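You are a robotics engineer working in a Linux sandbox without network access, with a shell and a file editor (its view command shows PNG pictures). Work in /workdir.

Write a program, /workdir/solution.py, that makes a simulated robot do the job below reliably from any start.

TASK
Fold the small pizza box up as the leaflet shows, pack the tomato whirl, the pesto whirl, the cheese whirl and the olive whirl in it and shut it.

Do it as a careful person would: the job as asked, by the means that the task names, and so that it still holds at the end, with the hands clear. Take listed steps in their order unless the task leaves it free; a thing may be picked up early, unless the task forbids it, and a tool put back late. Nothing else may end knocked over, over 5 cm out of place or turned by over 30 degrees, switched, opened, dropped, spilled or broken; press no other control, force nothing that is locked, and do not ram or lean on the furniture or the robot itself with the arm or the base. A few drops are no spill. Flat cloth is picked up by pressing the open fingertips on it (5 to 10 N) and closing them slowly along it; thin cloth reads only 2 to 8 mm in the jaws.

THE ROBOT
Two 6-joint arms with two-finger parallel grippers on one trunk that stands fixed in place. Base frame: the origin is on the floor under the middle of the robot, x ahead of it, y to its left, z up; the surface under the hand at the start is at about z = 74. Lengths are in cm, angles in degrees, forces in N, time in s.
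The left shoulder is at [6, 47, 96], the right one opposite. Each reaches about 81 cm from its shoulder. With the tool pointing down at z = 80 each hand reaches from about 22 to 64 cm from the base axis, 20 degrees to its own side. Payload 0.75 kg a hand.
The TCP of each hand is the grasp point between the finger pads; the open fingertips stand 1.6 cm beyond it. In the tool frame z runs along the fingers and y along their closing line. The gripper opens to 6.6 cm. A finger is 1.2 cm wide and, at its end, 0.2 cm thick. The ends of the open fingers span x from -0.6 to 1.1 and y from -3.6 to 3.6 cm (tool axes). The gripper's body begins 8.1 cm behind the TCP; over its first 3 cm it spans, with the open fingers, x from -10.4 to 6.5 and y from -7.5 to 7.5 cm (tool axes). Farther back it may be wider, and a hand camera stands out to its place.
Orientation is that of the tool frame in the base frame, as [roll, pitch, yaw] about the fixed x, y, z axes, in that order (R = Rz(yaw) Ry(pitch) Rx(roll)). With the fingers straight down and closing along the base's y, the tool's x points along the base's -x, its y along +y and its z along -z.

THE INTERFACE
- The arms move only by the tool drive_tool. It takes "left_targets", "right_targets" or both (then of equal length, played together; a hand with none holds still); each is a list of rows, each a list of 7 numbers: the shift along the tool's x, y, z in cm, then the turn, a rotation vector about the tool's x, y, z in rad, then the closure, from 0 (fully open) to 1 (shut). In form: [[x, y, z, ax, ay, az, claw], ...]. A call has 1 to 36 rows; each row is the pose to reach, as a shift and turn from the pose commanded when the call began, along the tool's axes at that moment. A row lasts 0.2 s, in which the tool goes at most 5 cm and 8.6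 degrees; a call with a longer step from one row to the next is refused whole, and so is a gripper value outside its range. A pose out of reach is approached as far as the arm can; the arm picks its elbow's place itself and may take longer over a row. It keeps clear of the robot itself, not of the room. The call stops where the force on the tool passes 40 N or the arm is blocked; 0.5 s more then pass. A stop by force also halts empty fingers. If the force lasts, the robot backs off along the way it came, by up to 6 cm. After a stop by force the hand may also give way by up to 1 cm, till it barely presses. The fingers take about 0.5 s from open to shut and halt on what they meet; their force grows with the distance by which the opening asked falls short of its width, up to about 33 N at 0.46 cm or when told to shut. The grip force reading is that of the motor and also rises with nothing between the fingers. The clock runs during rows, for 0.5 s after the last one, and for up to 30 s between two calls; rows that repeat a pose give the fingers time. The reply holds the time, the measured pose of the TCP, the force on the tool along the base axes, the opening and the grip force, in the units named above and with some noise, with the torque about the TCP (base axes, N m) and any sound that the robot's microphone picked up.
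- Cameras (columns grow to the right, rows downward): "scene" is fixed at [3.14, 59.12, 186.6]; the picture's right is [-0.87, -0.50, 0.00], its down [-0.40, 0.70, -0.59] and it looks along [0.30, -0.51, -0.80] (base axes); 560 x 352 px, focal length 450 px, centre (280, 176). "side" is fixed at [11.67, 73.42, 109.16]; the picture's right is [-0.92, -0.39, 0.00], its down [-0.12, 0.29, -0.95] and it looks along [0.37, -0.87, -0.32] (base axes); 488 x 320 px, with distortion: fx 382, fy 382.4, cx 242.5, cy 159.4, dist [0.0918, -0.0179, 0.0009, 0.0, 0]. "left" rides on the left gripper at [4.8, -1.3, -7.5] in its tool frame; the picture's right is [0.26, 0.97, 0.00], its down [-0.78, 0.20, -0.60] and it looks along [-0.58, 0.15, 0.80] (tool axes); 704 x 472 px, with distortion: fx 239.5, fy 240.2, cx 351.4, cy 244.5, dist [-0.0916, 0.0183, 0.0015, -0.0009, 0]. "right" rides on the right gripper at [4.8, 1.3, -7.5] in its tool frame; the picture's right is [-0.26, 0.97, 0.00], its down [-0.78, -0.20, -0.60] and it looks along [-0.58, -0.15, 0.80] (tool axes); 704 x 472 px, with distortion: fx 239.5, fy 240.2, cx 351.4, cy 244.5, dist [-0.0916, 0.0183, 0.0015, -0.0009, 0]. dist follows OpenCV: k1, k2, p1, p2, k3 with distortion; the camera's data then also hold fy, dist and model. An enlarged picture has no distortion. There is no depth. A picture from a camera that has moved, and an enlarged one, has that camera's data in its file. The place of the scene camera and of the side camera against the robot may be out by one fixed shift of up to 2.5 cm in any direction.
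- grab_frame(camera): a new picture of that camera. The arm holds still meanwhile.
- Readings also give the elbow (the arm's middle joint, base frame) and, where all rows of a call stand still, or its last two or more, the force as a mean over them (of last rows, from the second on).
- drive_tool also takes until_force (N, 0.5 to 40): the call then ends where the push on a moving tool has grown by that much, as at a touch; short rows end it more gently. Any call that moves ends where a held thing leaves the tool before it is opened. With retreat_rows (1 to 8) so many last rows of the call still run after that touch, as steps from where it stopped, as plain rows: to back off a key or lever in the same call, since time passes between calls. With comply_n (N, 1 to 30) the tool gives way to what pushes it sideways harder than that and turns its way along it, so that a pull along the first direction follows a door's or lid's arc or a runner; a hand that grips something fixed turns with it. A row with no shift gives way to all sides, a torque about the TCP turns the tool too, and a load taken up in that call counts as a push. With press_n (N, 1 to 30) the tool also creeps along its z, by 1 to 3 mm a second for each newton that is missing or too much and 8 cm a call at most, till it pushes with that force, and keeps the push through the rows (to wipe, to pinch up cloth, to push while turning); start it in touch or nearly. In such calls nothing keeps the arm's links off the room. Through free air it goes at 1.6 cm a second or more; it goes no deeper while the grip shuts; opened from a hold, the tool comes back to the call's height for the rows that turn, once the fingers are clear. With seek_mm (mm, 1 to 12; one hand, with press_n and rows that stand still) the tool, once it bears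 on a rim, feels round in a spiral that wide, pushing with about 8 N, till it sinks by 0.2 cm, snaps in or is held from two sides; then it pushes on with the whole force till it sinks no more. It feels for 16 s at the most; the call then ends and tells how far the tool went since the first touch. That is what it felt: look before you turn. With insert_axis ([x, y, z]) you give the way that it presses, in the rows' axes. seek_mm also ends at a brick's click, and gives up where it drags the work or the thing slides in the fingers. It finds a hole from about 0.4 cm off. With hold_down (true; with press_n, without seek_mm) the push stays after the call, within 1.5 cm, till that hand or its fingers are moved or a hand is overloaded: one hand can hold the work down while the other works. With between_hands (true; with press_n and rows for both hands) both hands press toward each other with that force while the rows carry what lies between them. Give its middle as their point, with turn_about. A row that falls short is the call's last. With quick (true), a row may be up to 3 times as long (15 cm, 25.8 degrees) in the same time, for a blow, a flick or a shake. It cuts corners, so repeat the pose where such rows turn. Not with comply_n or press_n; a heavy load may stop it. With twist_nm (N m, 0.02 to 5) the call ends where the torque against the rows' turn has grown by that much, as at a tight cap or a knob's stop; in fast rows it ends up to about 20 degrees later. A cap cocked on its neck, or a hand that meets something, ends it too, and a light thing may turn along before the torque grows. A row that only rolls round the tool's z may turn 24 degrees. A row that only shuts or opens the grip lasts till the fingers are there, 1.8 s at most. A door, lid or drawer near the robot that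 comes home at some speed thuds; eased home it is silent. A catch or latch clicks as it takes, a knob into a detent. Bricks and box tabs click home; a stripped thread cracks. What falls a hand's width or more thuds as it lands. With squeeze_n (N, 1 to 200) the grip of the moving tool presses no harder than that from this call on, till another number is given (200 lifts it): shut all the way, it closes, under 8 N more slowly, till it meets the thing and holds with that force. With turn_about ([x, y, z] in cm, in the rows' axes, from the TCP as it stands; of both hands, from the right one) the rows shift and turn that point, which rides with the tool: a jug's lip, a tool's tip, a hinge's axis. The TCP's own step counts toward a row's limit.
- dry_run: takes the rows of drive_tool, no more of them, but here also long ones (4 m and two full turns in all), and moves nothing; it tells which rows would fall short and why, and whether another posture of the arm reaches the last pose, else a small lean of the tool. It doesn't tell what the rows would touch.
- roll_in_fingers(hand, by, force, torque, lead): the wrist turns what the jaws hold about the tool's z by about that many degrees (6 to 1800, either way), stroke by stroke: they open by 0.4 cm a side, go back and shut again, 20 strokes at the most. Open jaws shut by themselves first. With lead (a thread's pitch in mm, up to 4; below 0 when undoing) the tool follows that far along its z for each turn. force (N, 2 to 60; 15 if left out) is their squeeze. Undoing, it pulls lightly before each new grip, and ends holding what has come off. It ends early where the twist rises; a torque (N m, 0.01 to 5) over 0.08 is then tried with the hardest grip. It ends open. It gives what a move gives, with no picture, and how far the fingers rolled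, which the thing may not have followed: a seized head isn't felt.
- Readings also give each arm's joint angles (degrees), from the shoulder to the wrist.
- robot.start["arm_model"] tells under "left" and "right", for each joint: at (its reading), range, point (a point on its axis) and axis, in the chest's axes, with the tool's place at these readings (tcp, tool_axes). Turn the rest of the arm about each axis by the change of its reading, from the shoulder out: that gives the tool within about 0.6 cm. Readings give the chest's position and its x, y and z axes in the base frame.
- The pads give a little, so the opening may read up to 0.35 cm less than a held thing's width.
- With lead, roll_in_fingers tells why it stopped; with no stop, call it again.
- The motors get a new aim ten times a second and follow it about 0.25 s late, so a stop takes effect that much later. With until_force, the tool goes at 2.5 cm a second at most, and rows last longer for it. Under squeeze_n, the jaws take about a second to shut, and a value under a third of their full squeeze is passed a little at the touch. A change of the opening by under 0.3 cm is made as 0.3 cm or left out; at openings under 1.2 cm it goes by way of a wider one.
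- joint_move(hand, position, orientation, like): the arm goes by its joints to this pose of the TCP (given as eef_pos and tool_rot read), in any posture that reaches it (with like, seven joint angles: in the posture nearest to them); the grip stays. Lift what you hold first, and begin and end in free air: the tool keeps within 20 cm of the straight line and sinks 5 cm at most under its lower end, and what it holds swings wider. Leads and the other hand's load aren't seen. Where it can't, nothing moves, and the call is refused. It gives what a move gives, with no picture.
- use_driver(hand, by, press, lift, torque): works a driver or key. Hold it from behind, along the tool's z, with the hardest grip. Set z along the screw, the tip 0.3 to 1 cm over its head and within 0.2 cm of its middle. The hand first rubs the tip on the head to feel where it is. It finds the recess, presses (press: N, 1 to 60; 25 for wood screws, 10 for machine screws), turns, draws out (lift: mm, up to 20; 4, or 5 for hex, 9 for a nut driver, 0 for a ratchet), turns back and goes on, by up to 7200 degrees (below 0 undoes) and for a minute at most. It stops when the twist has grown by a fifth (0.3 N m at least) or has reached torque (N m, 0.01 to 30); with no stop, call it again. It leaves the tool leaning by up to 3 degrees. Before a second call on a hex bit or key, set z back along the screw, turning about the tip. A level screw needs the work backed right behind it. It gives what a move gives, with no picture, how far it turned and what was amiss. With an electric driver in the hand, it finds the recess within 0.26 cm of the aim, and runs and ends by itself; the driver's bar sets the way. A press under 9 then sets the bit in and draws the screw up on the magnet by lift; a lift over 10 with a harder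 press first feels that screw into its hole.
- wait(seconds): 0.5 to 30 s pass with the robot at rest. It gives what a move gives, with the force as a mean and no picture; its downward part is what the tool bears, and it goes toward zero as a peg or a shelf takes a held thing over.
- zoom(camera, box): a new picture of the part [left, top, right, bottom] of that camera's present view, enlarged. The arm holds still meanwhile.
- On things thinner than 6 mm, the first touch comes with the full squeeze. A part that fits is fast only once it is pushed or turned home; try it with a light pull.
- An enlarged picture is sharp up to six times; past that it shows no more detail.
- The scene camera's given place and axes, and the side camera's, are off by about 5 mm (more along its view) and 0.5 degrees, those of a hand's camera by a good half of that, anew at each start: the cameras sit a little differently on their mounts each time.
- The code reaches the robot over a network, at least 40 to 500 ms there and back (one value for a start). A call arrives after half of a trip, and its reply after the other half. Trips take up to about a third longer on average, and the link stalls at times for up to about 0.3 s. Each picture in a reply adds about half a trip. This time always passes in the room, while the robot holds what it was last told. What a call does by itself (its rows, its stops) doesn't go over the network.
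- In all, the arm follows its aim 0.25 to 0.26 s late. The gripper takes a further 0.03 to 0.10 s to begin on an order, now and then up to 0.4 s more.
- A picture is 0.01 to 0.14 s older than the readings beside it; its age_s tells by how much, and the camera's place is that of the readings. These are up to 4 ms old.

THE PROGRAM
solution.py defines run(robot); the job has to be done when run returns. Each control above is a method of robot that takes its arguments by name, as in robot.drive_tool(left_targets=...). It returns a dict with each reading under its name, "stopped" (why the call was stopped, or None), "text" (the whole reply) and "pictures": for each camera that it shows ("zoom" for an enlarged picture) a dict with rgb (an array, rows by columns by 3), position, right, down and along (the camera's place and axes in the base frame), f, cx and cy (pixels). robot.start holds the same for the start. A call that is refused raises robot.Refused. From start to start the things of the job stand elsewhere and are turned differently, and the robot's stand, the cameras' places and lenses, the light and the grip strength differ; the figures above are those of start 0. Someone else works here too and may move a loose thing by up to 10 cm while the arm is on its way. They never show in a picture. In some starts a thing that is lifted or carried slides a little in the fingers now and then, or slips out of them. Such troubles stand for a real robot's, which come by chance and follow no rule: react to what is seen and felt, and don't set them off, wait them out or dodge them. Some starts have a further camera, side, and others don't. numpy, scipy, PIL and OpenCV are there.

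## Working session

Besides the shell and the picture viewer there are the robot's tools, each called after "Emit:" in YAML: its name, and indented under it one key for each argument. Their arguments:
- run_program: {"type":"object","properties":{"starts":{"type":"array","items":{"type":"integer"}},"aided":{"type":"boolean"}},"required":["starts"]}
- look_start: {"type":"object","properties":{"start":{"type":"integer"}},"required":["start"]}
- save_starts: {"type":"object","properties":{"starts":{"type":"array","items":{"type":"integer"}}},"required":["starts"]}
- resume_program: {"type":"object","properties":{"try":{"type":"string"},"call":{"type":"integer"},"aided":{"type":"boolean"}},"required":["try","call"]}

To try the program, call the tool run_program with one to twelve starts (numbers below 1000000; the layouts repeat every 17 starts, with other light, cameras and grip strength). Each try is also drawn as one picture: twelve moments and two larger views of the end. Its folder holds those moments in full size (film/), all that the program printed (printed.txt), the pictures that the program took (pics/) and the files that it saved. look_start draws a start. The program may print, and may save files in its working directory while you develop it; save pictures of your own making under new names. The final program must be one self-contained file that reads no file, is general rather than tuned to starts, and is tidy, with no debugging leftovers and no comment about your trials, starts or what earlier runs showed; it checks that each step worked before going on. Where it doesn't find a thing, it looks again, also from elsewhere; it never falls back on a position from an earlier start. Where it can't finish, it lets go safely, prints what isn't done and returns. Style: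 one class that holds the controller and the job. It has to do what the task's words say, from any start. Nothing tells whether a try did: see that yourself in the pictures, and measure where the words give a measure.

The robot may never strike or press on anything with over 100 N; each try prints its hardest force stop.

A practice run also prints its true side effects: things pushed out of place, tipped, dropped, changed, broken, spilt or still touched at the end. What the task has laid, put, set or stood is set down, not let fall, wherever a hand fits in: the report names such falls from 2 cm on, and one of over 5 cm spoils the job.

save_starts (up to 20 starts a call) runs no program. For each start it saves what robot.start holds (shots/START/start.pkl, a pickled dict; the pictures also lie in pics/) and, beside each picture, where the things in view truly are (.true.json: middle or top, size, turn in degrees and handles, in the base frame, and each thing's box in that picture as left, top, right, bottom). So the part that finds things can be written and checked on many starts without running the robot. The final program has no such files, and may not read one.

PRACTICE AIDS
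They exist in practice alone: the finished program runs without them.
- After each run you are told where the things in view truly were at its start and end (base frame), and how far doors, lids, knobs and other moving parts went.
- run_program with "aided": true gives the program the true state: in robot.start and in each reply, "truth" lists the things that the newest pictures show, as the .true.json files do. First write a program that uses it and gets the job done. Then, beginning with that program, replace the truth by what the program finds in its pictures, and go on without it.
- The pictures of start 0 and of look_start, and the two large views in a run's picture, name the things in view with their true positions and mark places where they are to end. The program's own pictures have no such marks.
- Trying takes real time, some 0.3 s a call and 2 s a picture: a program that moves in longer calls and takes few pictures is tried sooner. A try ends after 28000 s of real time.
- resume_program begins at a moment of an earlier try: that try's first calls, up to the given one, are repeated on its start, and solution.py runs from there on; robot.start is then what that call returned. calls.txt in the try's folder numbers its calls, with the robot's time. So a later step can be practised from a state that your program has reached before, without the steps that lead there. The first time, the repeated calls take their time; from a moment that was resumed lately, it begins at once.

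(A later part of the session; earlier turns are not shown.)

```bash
        for goal in [start, *path, self.astride((2.9, 1), (-0.9, 1.7), 3)]:
            self.go("left", goal, step=0.6, turn=3)
        for inside, roll in zip(np.linspace(2.6, 0.8, 7), np.linspace(11, 0, 7)):
            height = 1 + 0.15 * (2.6 - inside)
            width = (inside + 0.15) * np.cos(np.radians(roll)) + (5.25 - height) * np.sin(np.radians(roll))
            self.go("left", self.jaws(job, inside, roll, width, height, gap=width - 0.3), hold=2)
        self.go("left", self.goal(gap=0), hold=3, squeeze_n=8)
        for height, press in ((1.2, 10), (1, 14), (0.7, 16)):
            self.move("left", self.jaws(job, 0.8, 0, 0.9, height, press, 0), hold=2)
        self.arms["left"].gap = self.opening("left")
        self.go("left", self.astride((2, 1), (-1, 1), rest=2), self.astride((2, 10), (-1, 10)), squeeze_n=200)

    def on_top(self, height, press=0.0):
        """The left hand's open fingertips on the top of the front wall."""
        return self.goal(self.spot(0, -8.1, height), self.pointing(self.facing("left")), OPEN, -press * UP)

    def roll_front(self):
        """Roll the strip over the front ears and press its tabs home."""
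        poses = [self.rolling(2.5, 42, 30, 13), self.astride((2.9, 1), (-0.9, 1.7)), self.on_top(5)]
        self.arrange((38, 17), left=poses, right=[self.on_back_ears(5, OPEN)])
        self.look_at_strip(SHAPES[3:])
        if self.angle("front") < 75:
            self.hold_sides()
            self.look("left")
            self.clicks = 0
            self.roll_strip()
            self.disturb(0.5, 2, 2)
            for side in SIDES:
                self.expect(f"{side} front ear", 90, 1)
            self.hover("left", lambda: self.on_top(12), SHAPES[-2:])
        for most in (20, 24, 26):
            if self.angle("front") < 75:
                raise Stuck("the front wall has sprung open")
            self.settle("left", self.on_top(6.5))
            self.move("left", self.on_top(5.6), self.on_top(5.4, most / 2), self.on_top(5.4, most), step=0.4, hold=4)
            self.lift("left", 7)
            self.look("left", SHAPES[-2:])
            if self.clicks >= 2:
                break
        else:
            raise Stuck("the tabs don't click into their slots")
        self.back_off("right")
        for name in (*STRIP, "left side", "right side", "left front ear", "right front ear"):
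            self.expect(name, 90, 1)
        self.disturb(0.3, 1)

    # ------------------------------------------------------------------ the back wall and the lid

    def by_wing(self, back, gap, above=0.0):
        """The right hand's jaws on the outer corner of the right wing, with the back wall this far up."""
        point = self.placed("right wing", (10.6, 26.3), {"back": back, "lid": 0, "right wing": 90})[0]
        return self.goal(point + above * UP, self.pointing(self.facing("right")), gap)

    def raise_lid(self):
        """Lift the lid by a wing, far enough to get behind it afterwards."""
        first = self.angle("back")
        self.settle("right", self.by_wing(first, 3.5, 3))
        self.go("right", self.by_wing(first, 3.5), step=1)
        self.go("right", self.goal(gap=0), hold=4, squeeze_n=10)
        self.move("right", *[self.by_wing(back, 0) for back in np.linspace(first, 65, 13)], step=1.5, hold=1)
        self.go("right", *[self.by_wing(back, 0) for back in np.linspace(65, 25, 6)], self.by_wing(25, 3),
                self.goal(rest=2), self.by_wing(25, 3, 7), squeeze_n=200)
        self.expect("back", 19, 10)

    def on_lid(self, reach, back, lid, clear=0.0):
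        """A place on the outside of the lid, as y and z in the box frame, at these angles."""
        point, turn = self.placed("lid", (0, 13.75 + reach), {"back": back, "lid": lid})
        return self.in_box(point - (CARD / 2 + clear) * turn[:, 2])[1:]

    def behind(self, y, z, lean, width=None):
        """The right hand's open jaws behind the lid, one above the other, placed by the upper fingertip."""
        width = np.clip(z - 4, 1.5, OPEN) if width is None else width
        return self.jaws(self.job("right", "back", (0, 8.65), -1), 8.65 - y, -lean, width, z)

    def under(self, back, lid, clear=0.0):
        """The right hand's upper finger under the lid's far edge, at these angles."""
        slant = np.radians(max(60, back + lid))
        return self.behind(*(self.on_lid(16.3, back, lid, clear) - 2.5 * np.array([np.cos(slant), np.sin(slant)])), 55)

    def push_lid(self):
        """Push the sloping lid up by its far edge till the back wall is upright."""
        first, lid = self.angle("back"), self.angle("lid")
        y, z = self.on_lid(16.3, first, lid)
        self.travel("right", self.behind(y + 3, z + 4, 55), 0.2)
        self.go("right", self.behind(y + 2, z - 2, 55), self.under(first, lid, 1))
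        self.go("right", *[self.under(back, lid) for back in np.linspace(first, 98, 11)], step=1.5, hold=1)

    def stand_back(self):
        """Crease the back wall, so that it stays half raised, while the left hand holds the base down."""
        poses = [self.by_wing(0, 0), self.by_wing(65, 0), self.under(19, 0), self.under(98, 0)]
        self.arrange((37, 9), left=[self.pinning("left", 2)], right=poses)
        self.pin("left", 2)
        for _ in range(3):
            self.hover("right", lambda: self.by_wing(self.angle("back"), OPEN, 8))
            if self.angle("back") > 12:
                break
            self.raise_lid()
            self.disturb(0.3, 1)
        else:
            raise Stuck("the lid doesn't come off the table")
        lid = self.angle("lid")
        self.push_lid()
        self.go("right", *[self.under(back, lid) for back in (85, 70, 55, 45, 30)], step=1.5)
        tip = self.pose("right")[0]
        self.go("right", self.goal(tip + self.way(0, 5)), self.goal(tip + self.way(0, 6, 8)))
        self.lift("left")
        self.expect("back", 33, 8)
        self.expect("lid", lid, 4)
        self.disturb(0.3, 1)
        self.look("left")

    def over_hinge(self, lid, back_off=0.0):
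        """The right hand with one fingertip on the lid and the other against the back wall."""
        y, z = self.on_lid(5.5, 90, lid)
        run, drop = 8.8 + back_off - y, z - 4.0
        return self.behind(y, z, np.degrees(np.arctan2(drop, run)), min(np.hypot(run, drop), OPEN))

    def before(self, y, z):
        """The left hand's open fingertips side by side in front of the box, placed by their upper corners."""
        frame = self.pointing(self.yaw - 90, 48, self.yaw + 90)
        return self.goal(self.spot(0, y, z) - 0.55 * frame[:, 0], frame, OPEN)

    def lower_lid(self):
        """Tip the lid over till its wings are in the box, while the left hand keeps the box from sliding."""
        self.hover("left", lambda: self.before(-14, 11))
        self.settle("left", self.before(-10.5, 4.3))
        self.go("left", self.before(-8.8, 4.3), step=0.7)
        self.push_lid()
        for reach, lid, lean in ((11, 14, 52), (9, 20, 49), (8, 28, 46), (7, 36, 44), (6.5, 46, 42), (6, 56, 38)):
            self.go("right", self.behind(*self.on_lid(reach, 90, lid), lean), step=1)
        self.go("right", self.over_hinge(63, 0.6), self.over_hinge(68), step=1)
        self.expect("back", 90, 2)
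        self.expect("lid", 68, 6.5)
        self.disturb(0.5, 2)
        self.go("left", self.before(-13, 4.3), self.before(-15, 12))
        self.look("left")

    def tuck_flap(self):
        """Push the flap behind the front wall with the left hand while the right one takes the lid down."""
        z = self.on_lid(16.3, 90, self.angle("lid"))[1]
        y = self.on_lid(16.3, 90, self.angle("lid"))[0]
        self.settle("left", self.before(y - 5, z - 1.8))
        for point in ((y - 2, z - 2), (y - 1.2, z - 2.5), (-7.3, z - 3)):
            self.go("left", self.before(*point), step=0.7)
        for lid in (74, 78, 82):
            self.go("right", self.over_hinge(lid), step=0.5)
        self.go("left", self.before(-11, z - 1))
        for lid in (86, 90, 94):
            self.move("right", self.over_hinge(lid), step=0.5)
        self.lift("right")

    def shut(self):
        self.arrange((36, 7), left=[self.before(-8.8, 4.3), self.before(-7, 8)], right=[self.under(33, 0), self.over_hinge(68), self.over_hinge(94)])
        self.lower_lid()
        self.tuck_flap()
        self.expect("lid", 80, 15)
        self.expect("back", 85, 7)
        self.expect("flap", 85, 5)
        self.disturb(0.5, 2)
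        self.hover("left", lambda: self.before(-15, 14))
        if self.angle("back", "lid") < 174:
            raise Stuck("the lid has sprung open")

EOF
sed -i '/if end == "back" and False/d' p4_job.py
cat > p5_pack.py <<'EOF'
    # ------------------------------------------------------------------ packing

    def bearing(self, point):
        """The azimuth of a point from the right shoulder."""
        return np.degrees(np.arctan2(*(point - self.arms["right"].points[0])[1::-1]))

    def leaning(self, tip, toward, lean, gap=None):
        """The hand leant toward an azimuth, with level jaws and its camera underneath."""
        return self.goal(tip, self.pointing(toward, lean, toward), gap)

    def lean_for(self, tip, toward):
        """The smallest lean at which the right hand reaches a point with room to spare."""
        for lean in range(0, 55, 5):
            wrist = tip - HAND * self.pointing(toward, lean, toward)[:, 2]
            if np.linalg.norm(wrist - self.arms["right"].points[1]) < REACH - 1:
                break
        return lean

    def clearance(self, goal):
        """How far the gripper's body stays from the box in a pose."""
        return np.linalg.norm((goal.tip + (BODY - TIP) @ goal.frame.T)[:, None] - self.outline(), axis=2).min()

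    def is_packed(self, whirl):
        return np.abs(self.in_box(whirl.top)[:2]).max() < 7

    def loose_whirls(self, count):
        """Look from one place after another till this many whirls are seen outside the box."""
        found = []
        for x, y in ([] if self.tray is None else [self.tray[:2] - [3, 0]]) + [(40, -34), (50, -20), (46, -6), (32, -22)]:
            seen = self.whirls(self.overlook("right", x, y), (x + 4, y), 26)
            found += [whirl for whirl in seen if not self.is_packed(whirl)
                      and all(np.linalg.norm(whirl.top - other.top) > 4.5 for other in found)]
            if len(found) >= count:
                break
        if not found:
            raise Stuck("no whirl is to be seen")
        return sorted(found, key=lambda whirl: -whirl.score)[:count]

    def packed_whirls(self):
        """Look into the box from above."""
        self.travel("right", self.leaning(self.spot(2, 2, 15), self.yaw + ENTRY, 15, OPEN), 2)
        view = self.take("right")
        if not self.locate(view):
            raise Stuck("the box isn't where it was expected")
        return [whirl for whirl in self.whirls(view, self.spot(0, 0), 10) if self.is_packed(whirl)]

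    def carry(self, *goals, **options):
        return self.move("right", *goals, carrying=True, **options) and self.opening("right") > 4.2

    def pick(self, top, toward, lean):
        """Take up the whirl that was seen here. False if it isn't in the jaws afterwards."""
        for _ in range(4):
            self.travel("right", self.leaning(top + 6 * UP, toward, lean, OPEN), 0.4)
            seen = [whirl.top for whirl in self.whirls(self.take("right"), top, 12)]
            if not seen:
                return False
            expected, top = top, min(seen, key=lambda point: np.linalg.norm(point - top))
            if np.linalg.norm(top - expected) > 4:
                return False
            if np.linalg.norm(top - expected) < 1.5:
                break
        grip = self.leaning(top - 1.6 * UP, toward, lean)
        self.settle("right", self.leaning(top + 1.2 * UP, toward, lean))
        self.go("right", grip, step=0.8)
        self.go("right", self.goal(gap=0), hold=7, squeeze_n=4)
        ring = np.array([self.rot(UP, angle) @ [WHIRL_RADIUS + 0.4, 0, 0] for angle in range(0, 360, 30)])
        self.arms["right"].held = np.vstack([ring + 1.9 * UP, ring - 0.9 * UP]) @ grip.frame + TIP
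        return 4.4 < self.opening("right") < 5.7 and self.carry(self.goal(top + 5.5 * UP))

    def put(self, place, lean):
        """Set the whirl in the jaws down at a place in the box, going round the lid."""
        def over(height, gap=None):
            return self.leaning(self.spot(*place, height), self.yaw + ENTRY, lean, gap)

        start = self.in_box(self.pose("right")[0])
        detour = [self.leaning(self.spot(-15, y, 8.5), self.yaw + ENTRY, lean) for y in (26, 8) if y < start[1] + 3]
        if not self.carry(*detour):
            return
        for _ in range(3):
            above = over(7.5)
            if not self.carry(above):
                return
            self.look("right")
            if np.linalg.norm(over(7.5).tip - above.tip) < 1.5:
                break
        self.settle("right", over(6.5))
        self.carry(over(2.5), over(0.9), step=0.8, hold=1)
        self.arms["right"].gap = self.opening("right")
        self.go("right", self.goal(gap=6.1, rest=3), over(3.5), over(12, OPEN), step=1.5)
        self.disturb(0.3, 1)

    def fetch(self, top, place):
        """Move a whirl to a place in the box, with the hand at the same lean at both ends."""
        entry, radial = self.yaw + ENTRY, self.bearing(top)
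        lean = max(self.lean_for(self.spot(*place, 6.5), entry), self.lean_for(top + 3 * UP, radial))
        turns = [turn for turn in radial + np.arange(-90, 91, 15) if self.lean_for(top + 3 * UP, turn) <= lean]
        turn = max(turns, key=lambda turn: min(self.clearance(self.leaning(top - 1.6 * UP, turn, lean)), 6)
                   - abs(self.wrap(turn - entry)) / 60)
        if self.pick(top, turn, lean):
            self.put(place, lean)
        self.arms["right"].held = None

    def pack(self):
        """Pack the tomato, the pesto, the cheese and the olive whirl, told apart by their colours."""
        order = {4: lambda whirl: -whirl.red, 3: lambda whirl: whirl.red + 0.4 * whirl.light}
        packed = []
        for _ in range(10):
            self.arrange((35, 5), right=[self.leaning(self.spot(*place, 6.5), self.yaw + ENTRY, 25) for place in PLACES])
            packed = self.packed_whirls()
            if len(packed) >= len(PLACES):
                return
            room = [min([np.linalg.norm(self.in_box(whirl.top)[:2] - place) for whirl in packed] + [5]) for place in PLACES]
            loose = self.loose_whirls(len(PLACES) - len(packed))
            self.fetch(min(loose, key=order.get(len(loose), lambda whirl: -whirl.light)).top, PLACES[np.argmax(room)])
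        raise Stuck(f"only {len(packed)} whirls are in the box")

    # ------------------------------------------------------------------ the job

    def steps_of_job(self):
        """Each step: what it does, how, and the creases that it may leave at any angle if it goes wrong."""
        def both(part):
            return [f"{side} {part}" for side in SIDES]

        return [("find the blank and the whirls", self.find_things, []),
                ("fold up the sides", self.fold_sides, both("side")),
                ("fold in the front ears", lambda: self.fold_ears("front"), both("front ear")),
                ("raise the front wall", self.stand_front, []),
                ("fold in the back ears", lambda: self.fold_ears("back"), both("back ear")),
                ("roll the front wall in", self.roll_front, both("side")),
                ("square the back ears", self.square_ears, both("back ear")),
                ("fold the wings", self.fold_wings, both("wing")),
                ("fold the flap", self.fold_flap, ["flap"]),
                ("raise the back wall", self.stand_back, ["back"]),
                ("pack the whirls", self.pack, []),
                ("shut the lid", self.shut, ["back", "lid"])]

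    def withdraw(self):
        """Let go with both hands and take them away from the box."""
        for hand in HANDS:
            with suppress(Stuck, self.robot.Refused):
                self.back_off(hand)
        for hand in HANDS:
            with suppress(Stuck, self.robot.Refused):
                self.park(hand)

    def attempt(self, name, step, creases):
        """Do a step; after trouble let go, find the box again and go on from what is seen."""
        for retry in range(4):
            try:
                if retry:
                    for crease in creases:
                        self.expect(crease, self.angle(crease), 20)
                    self.disturb(2, 6, 2)
                    self.find_box()
                step()
                return True
            except (Stuck, self.robot.Refused) as trouble:
                print(f"Trying to {name}: {trouble}.")
                self.withdraw()
        return False

    def run(self):
        steps = self.steps_of_job()
        while steps and self.attempt(*steps[0]):
            steps.pop(0)
        self.withdraw()
        print("Not done: " + "; ".join(step[0] for step in steps) + "." if steps else "The box is packed and shut.")

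EOF
python3 - <<'EOF'
s=open('/workdir/p0_head.py').read()
s=s.replace('import re\n','import re\nfrom contextlib import suppress\n')
s=s.replace('''PLACES = [(2.3, 2.5), (-3.9, 2.5), (2.3, -3.7), (-3.9, -3.7)]
''','''PLACES = [(2.3, 2.5), (-3.9, 2.5), (2.3, -3.7), (-3.9, -3.7)]
ENTRY = -135
''').replace("and their places in the box.","their places in the box and the way in.")
open('/workdir/p0_head.py','w').write(s)
EOF
cat > dev.py <<'EOF'
import os,sys,pickle,time,traceback,inspect
os.environ.setdefault('OPENBLAS_NUM_THREADS','1')
from job import *
np.set_printoptions(suppress=True,precision=2,linewidth=220)
NM={'front wall':'front','wall top':'top','inner wall':'inner','back wall':'back','lid flap':'flap','right lid wing':'right wing','left lid wing':'left wing'}
def short(n): return ''.join(w[0] for w in n.split()) if ' ' in n else n[:2]
class Link:
    def __init__(s,r,n=0): s.r=r; s.start=r.start; s.n=n; s.T={}; s.fresh={}; s.note(r.start); s.Refused=r.Refused; s.t=0
    def note(s,o):
        s.fresh={}
        for t in o.get('truth',[]):
            n=t['name'].replace('small pizza box','').strip(); s.fresh[NM.get(n,n) or 'box']=t
        s.T.update(s.fresh); s.t=o.get('time_s',getattr(s,'t',0))
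    def __getattr__(s,k):
        f=getattr(s.r,k)
        def g(**a):
            o=f(**a); s.n+=1; s.note(o)
            ex=[l[:170] for l in o['text'].split('\n') if not l.startswith(('left_','right_','time_s','chest','left joints','right joints','stops so far'))]
            if ex and k=='drive_tool': print('   !!',s.n,[e[:110] for e in ex])
            return o
        return g
class Dev(PizzaBoxJob):
    def __init__(s,robot,state=None):
        if not isinstance(robot,Off): sys.stdout=open('log.txt','w',buffering=1)
        if state:
            s.table=s.tray=None; s.clicks=0
            s.__dict__.update(pickle.load(open(state if state[0]=='/' else '/workdir/runs/'+state,'rb'))); s.robot=Link(robot,s.calls); s.robot.T={**s.T,**s.robot.T}; s.build_blank()
            for a in s.arms.values(): a.gain=getattr(a,'gain',.9); a.held=getattr(a,'held',None)
        else: super().__init__(Link(robot))
        s.dump=True; s.told={}
    def save(s,name):
        s.calls=s.robot.n; s.T=s.robot.T; s.reading={k:v for k,v in s.reading.items() if k!='pictures'}
        pickle.dump({k:v for k,v in s.__dict__.items() if k not in('robot','sheet')},open(name+'.pkl','wb')); print('SAVED',name,'at call',s.calls)
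    def tr(s,all=False):
        T=s.robot.T; b=T.get('box'); now={short(n):round(t['now']) for n,t in T.items() if 'now' in t}
        if b: now['@']=f"{b['centre'][0]},{b['centre'][1]},{b['yaw']%360:.0f}"+(f" tilt{b['tilt']}" if b['tilt'] else '')
        o={k:v for k,v in now.items() if (all and v!=0) or (v!=s.told.get(k,0) if k=='@' else abs(v-s.told.get(k,0))>1)}; s.told.update(o)
        return ' '.join(f'{k}={v}' for k,v in o.items())
    def draw(s,view,state):
        im=view.rgb.copy(); e=s.edges(view,state,np.ones(15,bool),3)
        if e:
            for uv,l,f in zip(e.pixels,e.like.max(1),e.free):
                if f: cv2.circle(im,tuple(np.round(uv*8).astype(int)),10,(0,255,0) if l>.35 else (255,0,0),-1,cv2.LINE_AA,3)
        return im
    def fit(s,view,starts=()):
        f=super().fit(view,starts); s.fits.append(f); return f
    def locate(s,view,shapes=(),**k):
        pri=(s.state.copy(),s.spread.copy()); s.fits=[]; ok=super().locate(view,shapes,**k); T=s.robot.fresh
        f=next((f for f in s.fits if f.state is s.state),None) or max(s.fits,key=lambda f:f.evidence); st=f.state
        b=s.robot.T.get('box'); e=f"({st[12]-b['centre'][0]:.1f},{st[13]-b['centre'][1]:.1f},{s.wrap(st[17]-b['yaw']):.0f})" if b else ''
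        sd=np.sqrt(np.diag(s.spread))
        a=' '.join(f"{short(n)}={st[18+i]:.0f}"+(f"/{T[n]['now']:.0f}" if n in T else '') for n,i in s.index.items() if i and(pri[1][18+i,18+i]>36 or(shapes and n in STRIP)or(n in T and abs(T[n]['now']-st[18+i])>7)))
        print(f" {s.robot.n} look {view.hand[0]} {'ok' if ok else 'FAIL'} {f.evidence:.0f}/{f.amount:.0f} {[round(f.evidence) for f in s.fits] if len(s.fits)>1 else ''} box {st[12]:.1f},{st[13]:.1f},{st[17]:.0f} e{e} {a}")
        if s.dump:
            cv2.imwrite(f'v{s.robot.n:03d}.jpg',s.draw(view,st)[:,:,::-1],[1,80]); s.fits=[]
            pickle.dump((pri,shapes,k,{k:v for k,v in s.reading.items() if k!='pictures'},view.hand,{h:(a.mount,a.cast,a.held) for h,a in s.arms.items()},T,{**s.pic,'rgb':cv2.imencode('.png',s.pic['rgb'])[1]}),open(f'v{s.robot.n:03d}.pk','wb'))
        return ok
    def prepare(s,hand,picture):
        s.pic=picture; return super().prepare(hand,picture)
    def save(s,name):
        s.calls=s.robot.n; s.T=s.robot.T; s.reading={k:v for k,v in s.reading.items() if k!='pictures'}
        pickle.dump({k:v for k,v in s.__dict__.items() if k not in('robot','sheet','pic','fits')},open(name+'.pkl','wb')); print('SAVED',name,'at call',s.calls)
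    def move(s,h,*goals,**k):
        ok=super().move(h,*goals,**k); f=sys._getframe(1)
        while f.f_code.co_name in('go','carry','lift'): f=f.f_back
        tag=f.f_code.co_name; ch=s.tr()
        if tag in('settle','travel') and ok and not ch: return ok
        tip,R=s.pose(h); a=s.arms[h]; aim=s.forward(h,a.aim+s.state[OFFSETS[h]])[0]; B=s.rot(UP,s.yaw); v=lambda x,n:','.join(f'{c:.{n}f}' for c in x)
        print(f"   {s.robot.n} {tag} {h[0]}{'' if ok else ' STOP'} at {v(s.in_box(tip),1)} e {v((tip-aim)@B,1)} w{s.opening(h):.1f}/{a.gap:.1f} g{s.reading[h+'_grip_force']:.0f} F{v(s.reading[h+'_force'],0)} | {ch}")
        return ok
    def bring(s,place):
        print(' ',s.robot.n,'bring',np.round(s.state[[12,13,17]],1),'->',place); super().bring(place)
    def attempt(s,name,step,creases):
        i=[x[0] for x in s.steps_of_job()].index(name); ok=super().attempt(name,step,creases)
        print(f"== {i} {name}: {'ok' if ok else 'FAILED'} t={s.robot.t:.0f} | {s.tr(True)}"); s.save(f's{i}'); return ok
    def do(s,a,b=99):
        for st in s.steps_of_job()[a:b+1]:
            if not s.attempt(*st): return False
        if b==99: s.withdraw()
        return True
    def snap(s,name,p=None,r=10,cam='side'):
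        if not hasattr(s,'cams'): s.cams={}
        if cam not in s.cams: s.cams[cam]={k:v for k,v in s.robot.grab_frame(camera=cam)['pictures'][cam].items()}
        c=s.cams[cam]; d=(s.spot(0,0,3) if p is None else p)-c['position']; z=d@c['along']; u=c['cx']+c['f']*(d@c['right'])/z; v=c['cy']+c['f']*(d@c['down'])/z; w=c['f']*r/z; H,W=c['rgb'].shape[:2]
        o=s.robot.zoom(camera=cam,box=[int(x) for x in np.clip([u-1.5*w,v-w,u+1.5*w,v+w],0,[W,H,W,H])]); cv2.imwrite(name+'.png',o['pictures']['zoom']['rgb'][:,:,::-1])
    def whirls(s,view,middle,reach):
        F=PizzaBoxJob.whirls(s,view,middle,reach); W={k[:3]:np.array(t['centre']) for k,t in s.robot.T.items() if 'whirl' in k}; o=[]; im=view.rgb.copy()
        for f in F:
            k=min(W,key=lambda k:np.linalg.norm((W[k]-f.top)[:2])) if W else ''
            o.append(f"{k} {f.score:.2f} {np.round((f.top-(W[k] if W else 0))[:2],1)}")
            a=np.linspace(0,6.28,24)
            for uv in s.project(view,s.camera(view,s.state),f.top+2.6*np.c_[np.cos(a),np.sin(a),0*a]): cv2.circle(im,tuple(np.round(uv).astype(int)),1,(0,255,255),-1)
        print(f" {s.robot.n} whirls",' | '.join(o))
        if s.dump: cv2.imwrite(f'w{s.robot.n:03d}.jpg',im[:,:,::-1],[1,80])
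        return F
    def find_table(s,views):
        super().find_table(views); near=lambda y:next((x for x in np.arange(5,60,.5) if (s.table@[x,y,1]).max()<0),-1)
        print('  table near edge at y=-10,5,20,35:',[float(near(y)) for y in(-10,5,20,35)],'left end',max([y for y in range(70) if (s.table@[42,y,1]).max()<0]),'tray',s.tray)
def guard(f):
    def run(robot):
        try: f(robot)
        except Exception as e: print(''.join(l for l in traceback.format_exc().splitlines(True) if '^^' not in l and '~~' not in l)[-900:])
    return run
class Off:
    offline=1; Refused=Exception
    def __init__(s,n):
        import json
        s.start=pickle.load(open(f'/workdir/shots/{n}/start.pkl','rb')); s.start['truth']=[t for c in s.start['pictures'] for t in json.load(open(f'/workdir/shots/{n}/pics/000_{c}.true.json'))['things']]
def replay(path,start=7):
    d=Dev(Off(start%17)); d.dump=False; pri,shapes,k,d.reading,hand,arms,T,pic=pickle.load(open(path,'rb')); d.state,d.spread=pri[0].copy(),pri[1].copy()
    st=os.path.dirname(path)+'/s0.pkl'
    if os.path.exists(st): d.arms=pickle.load(open(st,'rb'))['arms']
    for h,(m,c,held) in arms.items(): d.arms[h].mount,d.arms[h].cast,d.arms[h].held=m,c,held
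    d.robot.fresh=T; d.robot.T=T; return d,d.prepare(hand,{**pic,'rgb':cv2.imdecode(pic['rgb'],1)}),shapes,k
EOF
cat > lg <<'EOF'
#!/bin/sh
# log of the latest run, or of the run whose number is given
if [ -n "$1" ] && [ "$1" != - ]; then d=$(ls -d /workdir/runs/$1*/ | tail -1); else d=$(ls -d /workdir/runs/*/ | tail -1); fi; echo $d; cut -c1-${2:-220} $d/log.txt
EOF
sh build.sh && python3 -c "import dev" && python3 -m pyflakes job.py 2>/dev/null; cat > solution.py <<'EOF'
import sys
sys.path.insert(0,'/workdir')
from dev import *
@guard
def run(robot):
    d=Dev(robot)
    d.do(0,5)
EOF
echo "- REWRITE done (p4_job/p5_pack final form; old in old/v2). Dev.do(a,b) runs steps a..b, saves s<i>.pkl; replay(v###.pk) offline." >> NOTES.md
```

```text
(no output)
```

Emit:
run_program:
  starts: [7]
  aided: true

```text
start 7: the program ran to its end; ended at 855 s after 390 calls; force stops 2, the hardest at 53 N; side effects: none; picture: runs/068_start7/film.png
truly, at the start (base frame, cm): small pizza box middle [41.1, 7.8, 74.1], turned -177.0 degrees; tomato whirl middle [35.7, -35.6, 75.5], turned -81.0 degrees; small pizza box inside top [41.1, 7.7, 74.3], turned -177.0 degrees; pesto whirl middle [37.1, -44.1, 75.5], turned -11.0 degrees; cheese whirl middle [44.2, -34.2, 75.5], turned 59.0 degrees; olive whirl middle [45.6, -42.7, 75.5], turned 129.0 degrees; small pizza box right back ear middle [31.0, -3.9, 74.1], turned to 0.0 degrees (shut 90.0, open 0.0); small pizza box right side middle [30.4, 7.3, 74.1], turned to -0.0 degrees (shut 90.0, open 0.0); small pizza box back wall middle [41.7, -3.4, 74.1], turned to -0.0 degrees (shut 90.0, open 0.0); small pizza box right lid wing middle [32.6, -14.9, 74.1], turned to 0.0 degrees (shut 90.0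, open 0.0); small pizza box lid middle [42.2, -14.1, 74.1], turned to 0.0 degrees (shut 90.0, open 0.0); small pizza box right front ear middle [29.8, 18.5, 74.1], turned to -0.0 degrees (shut 90.0, open 0.0); small pizza box left back ear middle [52.4, -2.8, 74.1], turned to 0.0 degrees (shut 90.0, open 0.0); small pizza box front wall middle [40.5, 19.0, 74.1], turned to -0.0 degrees (shut 90.0, open 0.0); small pizza box left side middle [51.8, 8.4, 74.1], turned to -0.0 degrees (shut 90.0, open 0.0); small baking tray middle [40.7, -39.2, 74.5], turned -81.0 degrees
truly, at the end (base frame, cm): small pizza box middle [38.0, 16.3, 74.1], turned 179.0 degrees; tomato whirl middle [35.7, -35.6, 75.5], turned -81.0 degrees; small pizza box inside top [38.0, 16.1, 74.3], turned 179.0 degrees; pesto whirl middle [37.1, -44.1, 75.5], turned -11.0 degrees; cheese whirl middle [44.2, -34.2, 75.5], turned 59.0 degrees; olive whirl middle [45.6, -42.7, 75.5], turned 129.0 degrees; small pizza box inner wall middle [38.1, 26.1, 80.0], turned to 74.3 degrees (shut 90.0, open 0.0); small pizza box wall top middle [38.2, 28.2, 78.5], turned to 25.9 degrees (shut 90.0, open 0.0); small pizza box right front ear middle [32.3, 25.2, 77.2], turned to 80.6 degrees (shut 90.0, open 0.0); small pizza box front wall middle [38.1, 26.6, 76.2], turned to 51.5 degrees (shut 90.0, open 0.0); small pizza box left front ear middle [44.1, 25.0, 77.3], turned to 80.6 degrees (shut 90.0, open 0.0); small pizza box lid flap middle [37.7, -15.8, 75.4], turned to 0.8 degrees (shut 90.0, open 0.0); small pizza box right side middle [29.4, 16.4, 76.7], turned to 79.0 degrees (shut 90.0, open 0.0); small baking tray middle [40.7, -39.2, 74.5], turned -81.0 degrees; small pizza box left side middle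 [46.8, 16.2, 76.6], turned to 75.7 degrees (shut 90.0, open 0.0); small pizza box right lid wing middle [28.1, -5.8, 74.8], turned to 1.2 degrees (shut 90.0, open 0.0)
truly, parts that move: small pizza box right back ear turns from 90 (shut) to 0 (open) degrees: 0 at the start, -9.4 to 152.1 on the way, 84.4 at the end; small pizza box right side turns from 90 (shut) to 0 (open) degrees: -0 at the start, -0 to 139.2 on the way, 79 at the end; small pizza box back wall turns from 90 (shut) to 0 (open) degrees: -0 at the start, -0.4 to 17.2 on the way, 1.7 at the end; small pizza box right lid wing turns from 90 (shut) to 0 (open) degrees: 0 at the start, 0 to 1.3 on the way, 1.2 at the end; small pizza box lid turns from 90 (shut) to 0 (open) degrees: 0 at the start, 0 to 2.2 on the way, 1.4 at the end; small pizza box right front ear turns from 90 (shut) to 0 (open) degrees: -0 at the start, -9.4 to 147.6 on the way, 80.6 at the end; small pizza box left back ear turns from 90 (shut) to 0 (open) degrees: 0 at the start, -8.5 to 151.7 on the way, 75.2 at the end; small pizza box front wall turns from 90 (shut) to 0 (open) degrees: -0 at the start, -0.1 to 90.5 on the way, 51.5 at the end
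```

```bash
cd /workdir && ./lg - 170 | grep -v ' prise l\| let_go l\| bend l\| fold_ear l' | head -150
```

```text
/workdir/runs/068_start7/
 3 look l ok 67/113  box 40.7,7.6,182 e(-0.4,-0.2,-1) 
   4 settle r at 2.5,41.7,25.0 e -0.0,0.1,0.0 w6.6/6.6 g0 F-14,-4,-3 | @=41.1,7.8,183
 5 whirls tom 1.05 [ 0.1 -1.8] | che 1.01 [-0.  -1.8] | pes 0.96 [ 0.  -1.9] | oli 0.87 [-0.  -1.8]
 7 look l ok 68/114  box 40.6,7.6,183 e(-0.5,-0.2,-0) 
  table near edge at y=-10,5,20,35: [24.0, 24.0, 24.0, 24.0] left end 42 tray [ 40.69 -40.98  76.59]
== 0 find the blank and the whirls: ok t=6 | @=41.1,7.8,183
SAVED s0 at call 7
  8 bring [ 40.6   7.6 182.7] -> [ 40.  17. 180.]
 10 look l ok 60/100  box 40.7,7.5,183 e(-0.4,-0.3,-0) 
   12 drag l at -0.1,-0.0,0.4 e -0.1,-0.0,0.1 w6.6/6.6 g0 F8,-10,20 | 
   13 drag l at 0.2,0.6,0.4 e 0.2,0.6,0.1 w6.6/6.6 g0 F11,-15,4 | @=40.6,13.0,182
   14 drag l at 0.2,0.7,8.2 e 0.1,0.1,-0.2 w6.6/6.6 g0 F-1,3,-8 | @=40.6,13.1,182
 16 look l ok 56/92  box 40.3,12.7,182 e(-0.3,-0.4,-0) 
   18 drag l at -0.0,-0.2,0.4 e -0.0,-0.2,0.1 w6.6/6.6 g0 F-3,5,20 | 
   19 drag l at 0.2,0.5,0.4 e 0.2,0.5,0.1 w6.6/6.6 g0 F8,-13,5 | @=40.1,17.5,182
   20 drag l at 0.2,0.5,8.3 e -0.1,-0.0,-0.0 w6.6/6.6 g0 F-1,2,-8 | @=40.2,17.7,182
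 22 look l ok 56/92  box 39.9,17.3,181 e(-0.3,-0.4,-1) 
 24 look l ok 82/134  box 39.9,17.3,181 e(-0.3,-0.4,-1) 
 35 look l ok 81/134  box 40.5,17.3,182 e(-0.4,-0.3,-0) rs=23/23
   !! 41 ['stopped in row 7 (left hand): the held thing left the tool; the commanded pose is now the measured one']
 44 look l ok 72/145  box 40.6,17.3,182 e(-0.4,-0.3,-0) rs=39/39
 53 look l ok 70/137  box 40.4,17.2,182 e(-0.5,-0.4,-0) rs=56/57
 62 look l ok 74/137  box 40.9,17.1,182 e(-0.3,-0.4,-0) rs=68/70
   !! 68 ['stopped in row 5 (left hand): the held thing left the tool; the commanded pose is now the measured one']
   !! 70 ['stopped in row 1 (left hand): the held thing left the tool; the commanded pose is now the measured one']
   !! 71 ['stopped in row 3 (left hand): the force on the tool passed its limit at 40 N (the readings are from after the ']
 74 look l ok 77/133  box 43.0,16.8,179 e(-0.4,-0.3,-0) rs=80/78
 76 look l ok 77/145  box 43.0,16.8,179 e(-0.4,-0.3,-0) 
  76 bring [ 43.   16.8 178.7] -> [ 40.  17. 180.]
 78 look l ok 66/140  box 43.0,16.8,179 e(-0.4,-0.3,-0) 
   80 pull l at 8.7,-2.1,2.5 e 0.1,-0.1,-0.0 w3.5/3.5 g0 F3,-4,5 | 
   81 pull l at 8.7,-2.1,2.3 e -0.0,-0.1,-0.2 w0.2/0.0 g11 F4,-2,8 | rs=89 @=43.0,17.2,179
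   82 pull l at 8.5,-2.0,2.5 e -0.1,0.0,-0.0 w0.2/0.0 g11 F10,-11,-7 | @=40.0,17.1,180 tilt1
   83 pull l at 8.6,-1.9,12.1 e -0.1,0.1,0.1 w6.5/6.6 g0 F-0,2,-9 | rs=79 @=40.0,17.1,180
 85 look l ok 79/141  box 39.5,16.8,180 e(-0.5,-0.3,0) 
 87 look l ok 49/91  box 39.6,16.8,180 e(-0.4,-0.3,-0) 
 95 look l ok 47/88  box 39.0,16.7,181 e(-0.4,-0.4,-0) ls=6/9
 104 look l ok 48/87  box 38.2,16.6,181 e(-0.2,-0.4,-1) ls=10/12
   !! 111 ['stopped in row 7 (left hand): the held thing left the tool; the commanded pose is now the measured one']
 114 look l ok 43/99  box 37.6,16.6,182 e(-0.1,-0.4,-1) ls=32/33
 124 look l ok 34/95  box 37.3,16.7,183 e(-0.1,-0.3,-0) ls=51/52
 135 look l ok 35/91  box 37.2,16.8,183 e(-0.0,-0.3,-1) ls=66/67
 144 look l ok 37/92  box 37.0,16.8,183 e(-0.0,-0.3,-1) ls=74/75
== 1 fold up the sides: ok t=312 | rbe=-1 rs=78 rfe=-1 lbe=1 ls=75 lfe=1 @=37.0,17.1,184
SAVED s1 at call 144
  144 bring [ 37.   16.8 183.2] -> [ 38.  16. 180.]
 146 look l ok 70/143  box 36.7,16.8,183 e(-0.3,-0.3,-1) 
   149 pull l at 8.9,-2.1,2.5 e 0.1,-0.1,0.0 w3.5/3.5 g0 F3,-4,5 | 
   150 pull l at 8.8,-2.3,2.3 e 0.0,-0.3,-0.2 w0.2/0.0 g9 F2,-4,6 | rs=89 @=36.4,17.2,184
   151 pull l at 8.7,-2.2,2.4 e -0.1,-0.2,-0.1 w0.2/0.0 g9 F-8,9,2 | @=37.8,16.3,181 tilt1
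   152 pull l at 8.6,-2.2,12.0 e -0.2,-0.2,-0.0 w6.5/6.6 g0 F-2,1,-9 | rs=79 @=37.8,16.3,181
 154 look l ok 75/142  box 37.6,16.0,181 e(-0.2,-0.3,-0) 
 156 look r ok 45/93  box 37.8,16.2,181 e(-0.0,-0.1,0) 
   160 pin r at -0.1,24.0,0.6 e -0.1,-0.0,0.3 w6.6/6.6 g0 F3,3,20 | 
 162 look l ok 48/94  box 37.8,16.1,181 e(-0.0,-0.2,0) rfe=-0/-1
 170 look l ok 61/127  box 37.8,16.2,181 e(-0.0,-0.1,0) rfe=76/81
 172 look l ok 57/129  box 37.7,16.3,181 e(-0.1,-0.0,0) lfe=1/1
 180 look l ok 42/87  box 37.6,16.2,181 e(-0.2,-0.1,0) lfe=78/80
   181 fold_ears r at -0.2,24.2,10.6 e 0.1,0.1,-0.1 w6.6/6.6 g0 F-0,-1,-8 | 
== 2 fold in the front ears: ok t=399 | rbe=-1 rs=78 rfe=81 lbe=1 ls=75 lfe=80 @=37.8,16.3,181
SAVED s2 at call 181
  182 bring [ 37.6  16.2 181.2] -> [ 37.  15. 180.]
 184 look l ok 77/158  box 37.7,16.2,181 e(-0.1,-0.1,0) 
 186 look l ok 67/128 [67, 64, 59, 39, 36, 20, 37] box 37.7,16.1,181 e(-0.1,-0.2,0) fr=-0/0 to=1/-0 in=1/-0
 188 look r ok 59/146  box 37.8,16.3,181 e(0.0,0.0,0) 
   190 pin r at -0.0,4.3,0.7 e -0.0,-0.2,0.4 w6.6/6.6 g0 F2,4,18 | 
   193 curl_strip l at -0.1,-16.0,0.5 e -0.1,0.2,0.1 w6.6/6.6 g0 F-12,15,4 | 
   194 curl_strip l at -0.1,-13.8,4.8 e -0.1,0.2,0.1 w6.6/6.6 g1 F-4,12,1 | to=14 in=44 @=37.8,16.2,181
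   195 curl_strip l at -0.2,-17.0,8.4 e -0.2,0.1,0.0 w6.6/6.6 g0 F-2,0,-7 | to=1 in=18
 197 look l ok 52/103 [49, 52, 50, 29, 26] box 37.8,16.2,181 e(0.0,-0.0,0) fr=-0/-0 to=10/1 in=10/18
   201 raise_strip l at -0.2,-4.4,8.3 e -0.2,-0.0,0.2 w6.6/6.6 g0 F-10,8,6 | rs=76 rfe=85 fr=74 to=17 in=53 lfe=84
   202 raise_strip l at 0.0,-14.3,14.6 e 0.0,0.1,0.0 w6.6/6.6 g0 F-1,-0,-8 | rfe=81 fr=34 to=5 in=25 lfe=80
 204 look l ok 47/119 [24, 24, 47, 45, 44] box 37.7,16.1,182 e(-0.1,-0.1,1) fr=22/34 to=27/5 in=17/25
   207 push_front l at 0.1,-12.0,2.9 e 0.1,-0.1,0.0 w6.6/6.6 g0 F-9,4,4 | 
   208 push_front l at 0.1,-6.0,5.4 e 0.1,-0.3,-0.0 w6.6/6.6 g1 F-12,9,6 | rfe=89 fr=89 ls=73 lfe=89
   209 push_front l at -0.0,-12.7,13.6 e -0.0,-0.1,0.2 w6.6/6.6 g0 F-1,-1,-8 | rfe=81 fr=43 lfe=80
 211 look l ok 52/123 [21, 21, 43, 48, 52] box 37.7,16.2,182 e(-0.1,0.0,1) fr=36/43 to=28/5 in=10/24
   212 stand_front r at 0.1,4.5,9.9 e 0.3,0.1,-0.7 w6.6/6.6 g0 F-1,-1,-7 | 
== 3 raise the front wall: ok t=467 | rbe=-1 rs=75 rfe=81 lbe=1 fr=43 ls=73 to=5 in=24 lfe=80 @=37.8,16.2,181
SAVED s3 at call 212
  213 bring [ 37.7  16.2 181.6] -> [ 37.  19. 180.]
 215 look l ok 59/177 [59, 1] box 37.8,16.2,181 e(0.0,0.0,0) to=28/5 in=10/24
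   218 pull l at 9.0,-1.9,2.5 e -0.0,0.1,0.0 w3.5/3.5 g0 F2,-4,6 | 
   219 pull l at 8.8,-2.1,2.4 e -0.2,-0.1,-0.1 w0.2/0.0 g12 F1,1,3 | rs=88 rfe=84 @=37.2,16.3,182
   220 pull l at 8.9,-2.0,2.6 e -0.1,-0.0,0.1 w0.2/0.0 g11 F5,-8,-7 | fr=41 @=36.3,18.8,179 tilt1
   221 pull l at 8.8,-2.1,12.0 e -0.2,-0.1,0.0 w6.6/6.6 g0 F-2,1,-8 | rs=79 rfe=81 @=36.3,18.8,179
 223 look l ok 66/176  box 36.4,18.8,180 e(0.1,0.0,1) to=28/5 in=9/24
 225 look r FAIL 12/92 [12, -16] box 36.4,18.7,180 e(0.1,-0.1,1) to=28/5 in=9/24
Trying to fold in the back ears: the box isn't where it was expected.
   226 back_off r at 0.3,27.5,15.6 e 0.1,0.0,-0.3 w6.6/6.6 g0 F10,10,-4 | 
 230 look l ok 54/136  box 36.4,18.9,180 e(0.1,0.1,1) to=27/5 in=9/24 rbe=-0/-1 lbe=0/1
 232 look r ok 46/98  box 36.3,18.8,180 e(0.0,0.0,1) 
   235 pin r at -0.2,23.9,0.7 e -0.2,-0.1,0.4 w6.6/6.6 g0 F4,4,21 | @=36.5,19.0,179
 237 look l ok 52/100  box 36.4,18.8,180 e(-0.1,-0.2,1) rbe=-0/-1
 245 look l ok 86/212  box 36.4,18.8,180 e(-0.1,-0.2,1) rbe=86/84
 247 look l ok 60/142  box 36.4,18.9,180 e(-0.1,-0.1,1) lbe=1/1
 254 look l ok 67/171  box 36.4,18.9,180 e(-0.1,-0.1,1) lbe=85/83
   255 fold_ears r at -0.2,24.1,10.7 e 0.1,0.0,-0.0 w6.6/6.6 g0 F-1,0,-8 | 
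== 4 fold in the back ears: ok t=579 | rbe=84 rs=78 rfe=81 lbe=83 fr=40 ls=74 to=5 in=24 lfe=80 @=36.5,19.0,179
SAVED s4 at call 255
 258 look l ok 78/163 [78, 70, 30, 52] box 36.4,18.9,180 e(-0.1,-0.1,1) fr=30/39 to=29/5 in=12/24
 260 look r ok 55/134  box 36.5,19.0,180 e(-0.0,0.0,1) fr=30/39 to=29/5 in=11/24
   262 hold_sides r at -0.1,3.3,4.8 e -0.1,0.0,0.1 w6.6/6.6 g0 F-8,-13,10 | lbe=85
   263 hold_sides r at 0.1,3.3,4.6 e 0.1,0.0,0.1 w6.4/6.6 g0 F5,7,16 | rbe=81 rs=80 ls=77
   264 hold_sides r at 0.0,3.4,4.3 e 0.0,0.1,0.1 w5.3/5.6 g0 F1,1,22 | rbe=79 rs=86 lbe=83 ls=84
   265 hold_sides r at 0.2,3.5,3.9 e 0.2,0.2,-0.0 w4.5/4.7 g0 F0,-1,24 | rbe=76 rs=92 rfe=88 fr=38 ls=90 lfe=86
   266 hold_sides r at 0.2,3.4,3.7 e 0.2,0.1,0.0 w3.9/4.0 g0 F-3,-4,25 | rbe=79
 267 look l ok 61/140  box 36.5,19.1,180 e(-0.1,0.1,1) fr=30/38 to=29/5 in=11/24
   268 settle l at 0.0,-17.3,6.6 e 0.0,0.1,-0.2 w4.3/4.2 g0 F-8,-3,6 | @=36.6,19.0,179
   269 roll_strip l at 0.1,-17.3,3.6 e 0.1,-0.0,-0.1 w4.3/4.2 g0 F-9,-2,8 | 
   270 roll_strip l at 0.2,-15.5,3.6 e 0.2,-0.1,-0.1 w4.3/4.2 g0 F9,3,-11 | @=36.6,19.1,179
   271 roll_strip l at 0.1,-11.9,5.2 e 0.1,-0.1,-0.0 w4.8/5.0 g0 F10,3,-11 | fr=68 lfe=88
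   272 roll_strip l at -0.0,-8.9,5.4 e -0.0,-0.2,-0.0 w4.5/4.4 g0 F11,3,-9 | rfe=90 fr=90 to=8 in=28 lfe=90
   273 roll_strip l at -0.1,-7.7,5.2 e -0.1,-0.3,0.1 w4.2/4.3 g0 F-3,4,-4 | to=20 in=51 @=36.6,19.0,179
   274 roll_strip l at -0.1,-7.3,4.8 e -0.1,-0.3,0.2 w4.2/4.1 g0 F-2,4,-3 | to=40
   275 roll_strip l at -0.1,-7.2,4.0 e -0.1,-0.1,0.0 w3.7/3.6 g1 F-8,6,8 | to=59 in=57
   276 roll_strip l at -0.1,-7.1,3.5 e -0.1,-0.0,0.0 w3.4/3.4 g0 F-8,5,6 | to=65 in=66
   277 roll_strip l at -0.1,-7.3,2.5 e -0.1,0.0,-0.0 w2.9/3.1 g1 F4,-4,7 | to=68 in=80
   278 roll_strip l at 0.2,-7.5,1.2 e 0.2,0.1,-0.2 w4.0/3.9 g1 F-8,5,2 | to=66 in=84 @=36.6,19.1,179
   279 roll_strip l at 0.2,-7.5,1.2 e 0.2,0.3,-0.1 w3.3/3.2 g2 F-4,1,-5 | rbe=81 in=88 @=36.6,19.1,179 tilt1
   280 roll_strip l at 0.1,-7.6,1.3 e 0.1,0.3,-0.0 w2.8/2.8 g1 F9,-11,-8 | ba=2 in=93 @=36.6,19.1,179 tilt2
   281 roll_strip l at 0.2,-7.7,1.1 e 0.2,0.2,-0.1 w2.4/2.4 g1 F11,-12,-9 | in=97
   282 roll_strip l at 0.1,-7.9,1.2 e 0.1,0.2,-0.1 w1.9/1.9 g2 F10,-11,-8 | in=102 @=36.6,19.1,179 tilt3
   283 roll_strip l at 0.1,-8.2,1.1 e 0.1,-0.0,-0.1 w1.4/1.5 g2 F11,-8,-8 | in=108
   284 roll_strip l at 0.1,-8.3,1.1 e 0.1,-0.1,-0.1 w0.8/1.1 g18 F12,-8,-8 | in=114
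   285 roll_strip l at 0.1,-8.3,1.1 e 0.1,-0.0,-0.1 w0.9/0.7 g11 F8,-6,-3 | 
   286 roll_strip l at 0.1,-8.3,1.2 e 0.1,-0.0,-0.1 w0.9/0.0 g9 F8,-7,-2 | 
   287 roll_strip l at 0.4,-8.5,0.5 e 0.4,-0.2,-0.7 w0.9/0.0 g8 F2,-3,4 | rbe=78 lbe=79 @=36.4,19.3,180
   288 roll_strip l at 0.5,-8.5,0.3 e 0.5,-0.2,-0.7 w0.9/0.0 g9 F5,-4,14 | ba=0 @=36.4,19.3,181
   289 roll_strip l at 0.5,-8.6,0.2 e 0.5,-0.3,-0.5 w0.9/0.0 g9 F-4,1,20 | 
   290 roll_strip l at 0.0,-8.2,10.0 e 0.0,-0.0,0.0 w3.0/3.0 g0 F-2,2,-9 | ba=2 rfe=88 fr=52 to=38 in=68 lfe=88 @=36.4,19.4,181 tilt2
 292 look l ok 35/95 [35, 8] box 36.5,19.3,181 e(0.1,-0.1,-0) fr=54/52 to=37/38 in=64/68
Trying to roll the front wall in: the front wall has sprung open.
   293 back_off r at 0.5,9.9,6.7 e 0.0,0.3,-0.6 w5.9/5.9 g0 F10,13,-10 | rbe=66 rs=79 ba=0 rfe=81 lbe=66 lfe=80 @=36.5,18.9,183
   294 settle l at 2.4,-16.8,22.0 e 0.2,-0.1,0.1 w6.6/6.6 g0 F-0,-0,-9 | ls=76
 298 look l ok 59/129  box 36.4,18.7,183 e(-0.1,-0.2,-0) rs=77/79 rfe=90/81 rbe=85/66 ls=75/76 lfe=90/80 lbe=85/66
 300 look l ok 40/122 [1, 2, 40, 11, 17] box 36.6,18.6,183 e(0.1,-0.3,-0) fr=45/51 to=40/37 in=64/68 rfe=90/81 rbe=85/66 lfe=90/80 lbe=84/66
 302 look r ok 50/144 [50, -6] box 36.7,18.8,183 e(0.2,-0.1,-0) rfe=90/81 rbe=84/66 lfe=89/80 lbe=84/66
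   304 hold_sides r at -0.1,3.2,4.7 e -0.1,-0.1,0.1 w6.4/6.6 g0 F-9,-11,10 | @=36.6,19.1,183
   305 hold_sides r at -0.1,3.5,4.5 e -0.1,0.2,-0.0 w6.4/6.6 g0 F-0,-1,19 | rbe=63 rs=83 @=36.6,19.1,183 tilt1
   306 hold_sides r at 0.1,3.5,4.1 e 0.1,0.2,-0.1 w5.3/5.6 g0 F1,-1,22 | rs=89 ba=2 rfe=86 fr=50 ls=82 @=36.6,19.1,183 tilt2
   307 hold_sides r at 0.0,3.6,3.9 e 0.0,0.2,-0.0 w4.5/4.7 g0 F-7,-11,29 | rs=92 rfe=88 lbe=64 ls=89 lfe=86 @=36.6,19.1,183 tilt1
   308 hold_sides r at 0.3,3.5,3.7 e 0.3,0.1,0.0 w4.0/4.0 g1 F-10,-14,29 | ba=0 @=36.6,19.1,183
 309 look l ok 39/101  box 36.8,19.0,183 e(0.2,-0.1,0) rbe=84/64 lfe=94/87 lbe=84/65
   310 settle l at 0.2,-13.0,6.9 e 0.2,-0.0,-0.3 w3.6/3.6 g0 F4,-0,3 | @=36.7,19.1,183
   312 roll_strip l at -0.0,-12.9,4.0 e -0.0,0.0,-0.2 w3.6/3.6 g0 F-8,-0,7 | 
   313 roll_strip l at -0.0,-10.9,3.9 e -0.0,-0.0,-0.3 w3.6/3.6 g0 F7,2,-1 | fr=54 in=70 lfe=88
   314 roll_strip l at 0.0,-10.1,4.3 e 0.0,-0.1,-0.0 w3.3/3.3 g0 F10,2,-9 | fr=58 to=40 in=72
   315 roll_strip l at 0.0,-8.5,4.3 e -0.0,-0.1,0.0 w3.1/3.1 g2 F-2,3,-7 | rbe=65 fr=77 to=42 in=80
```

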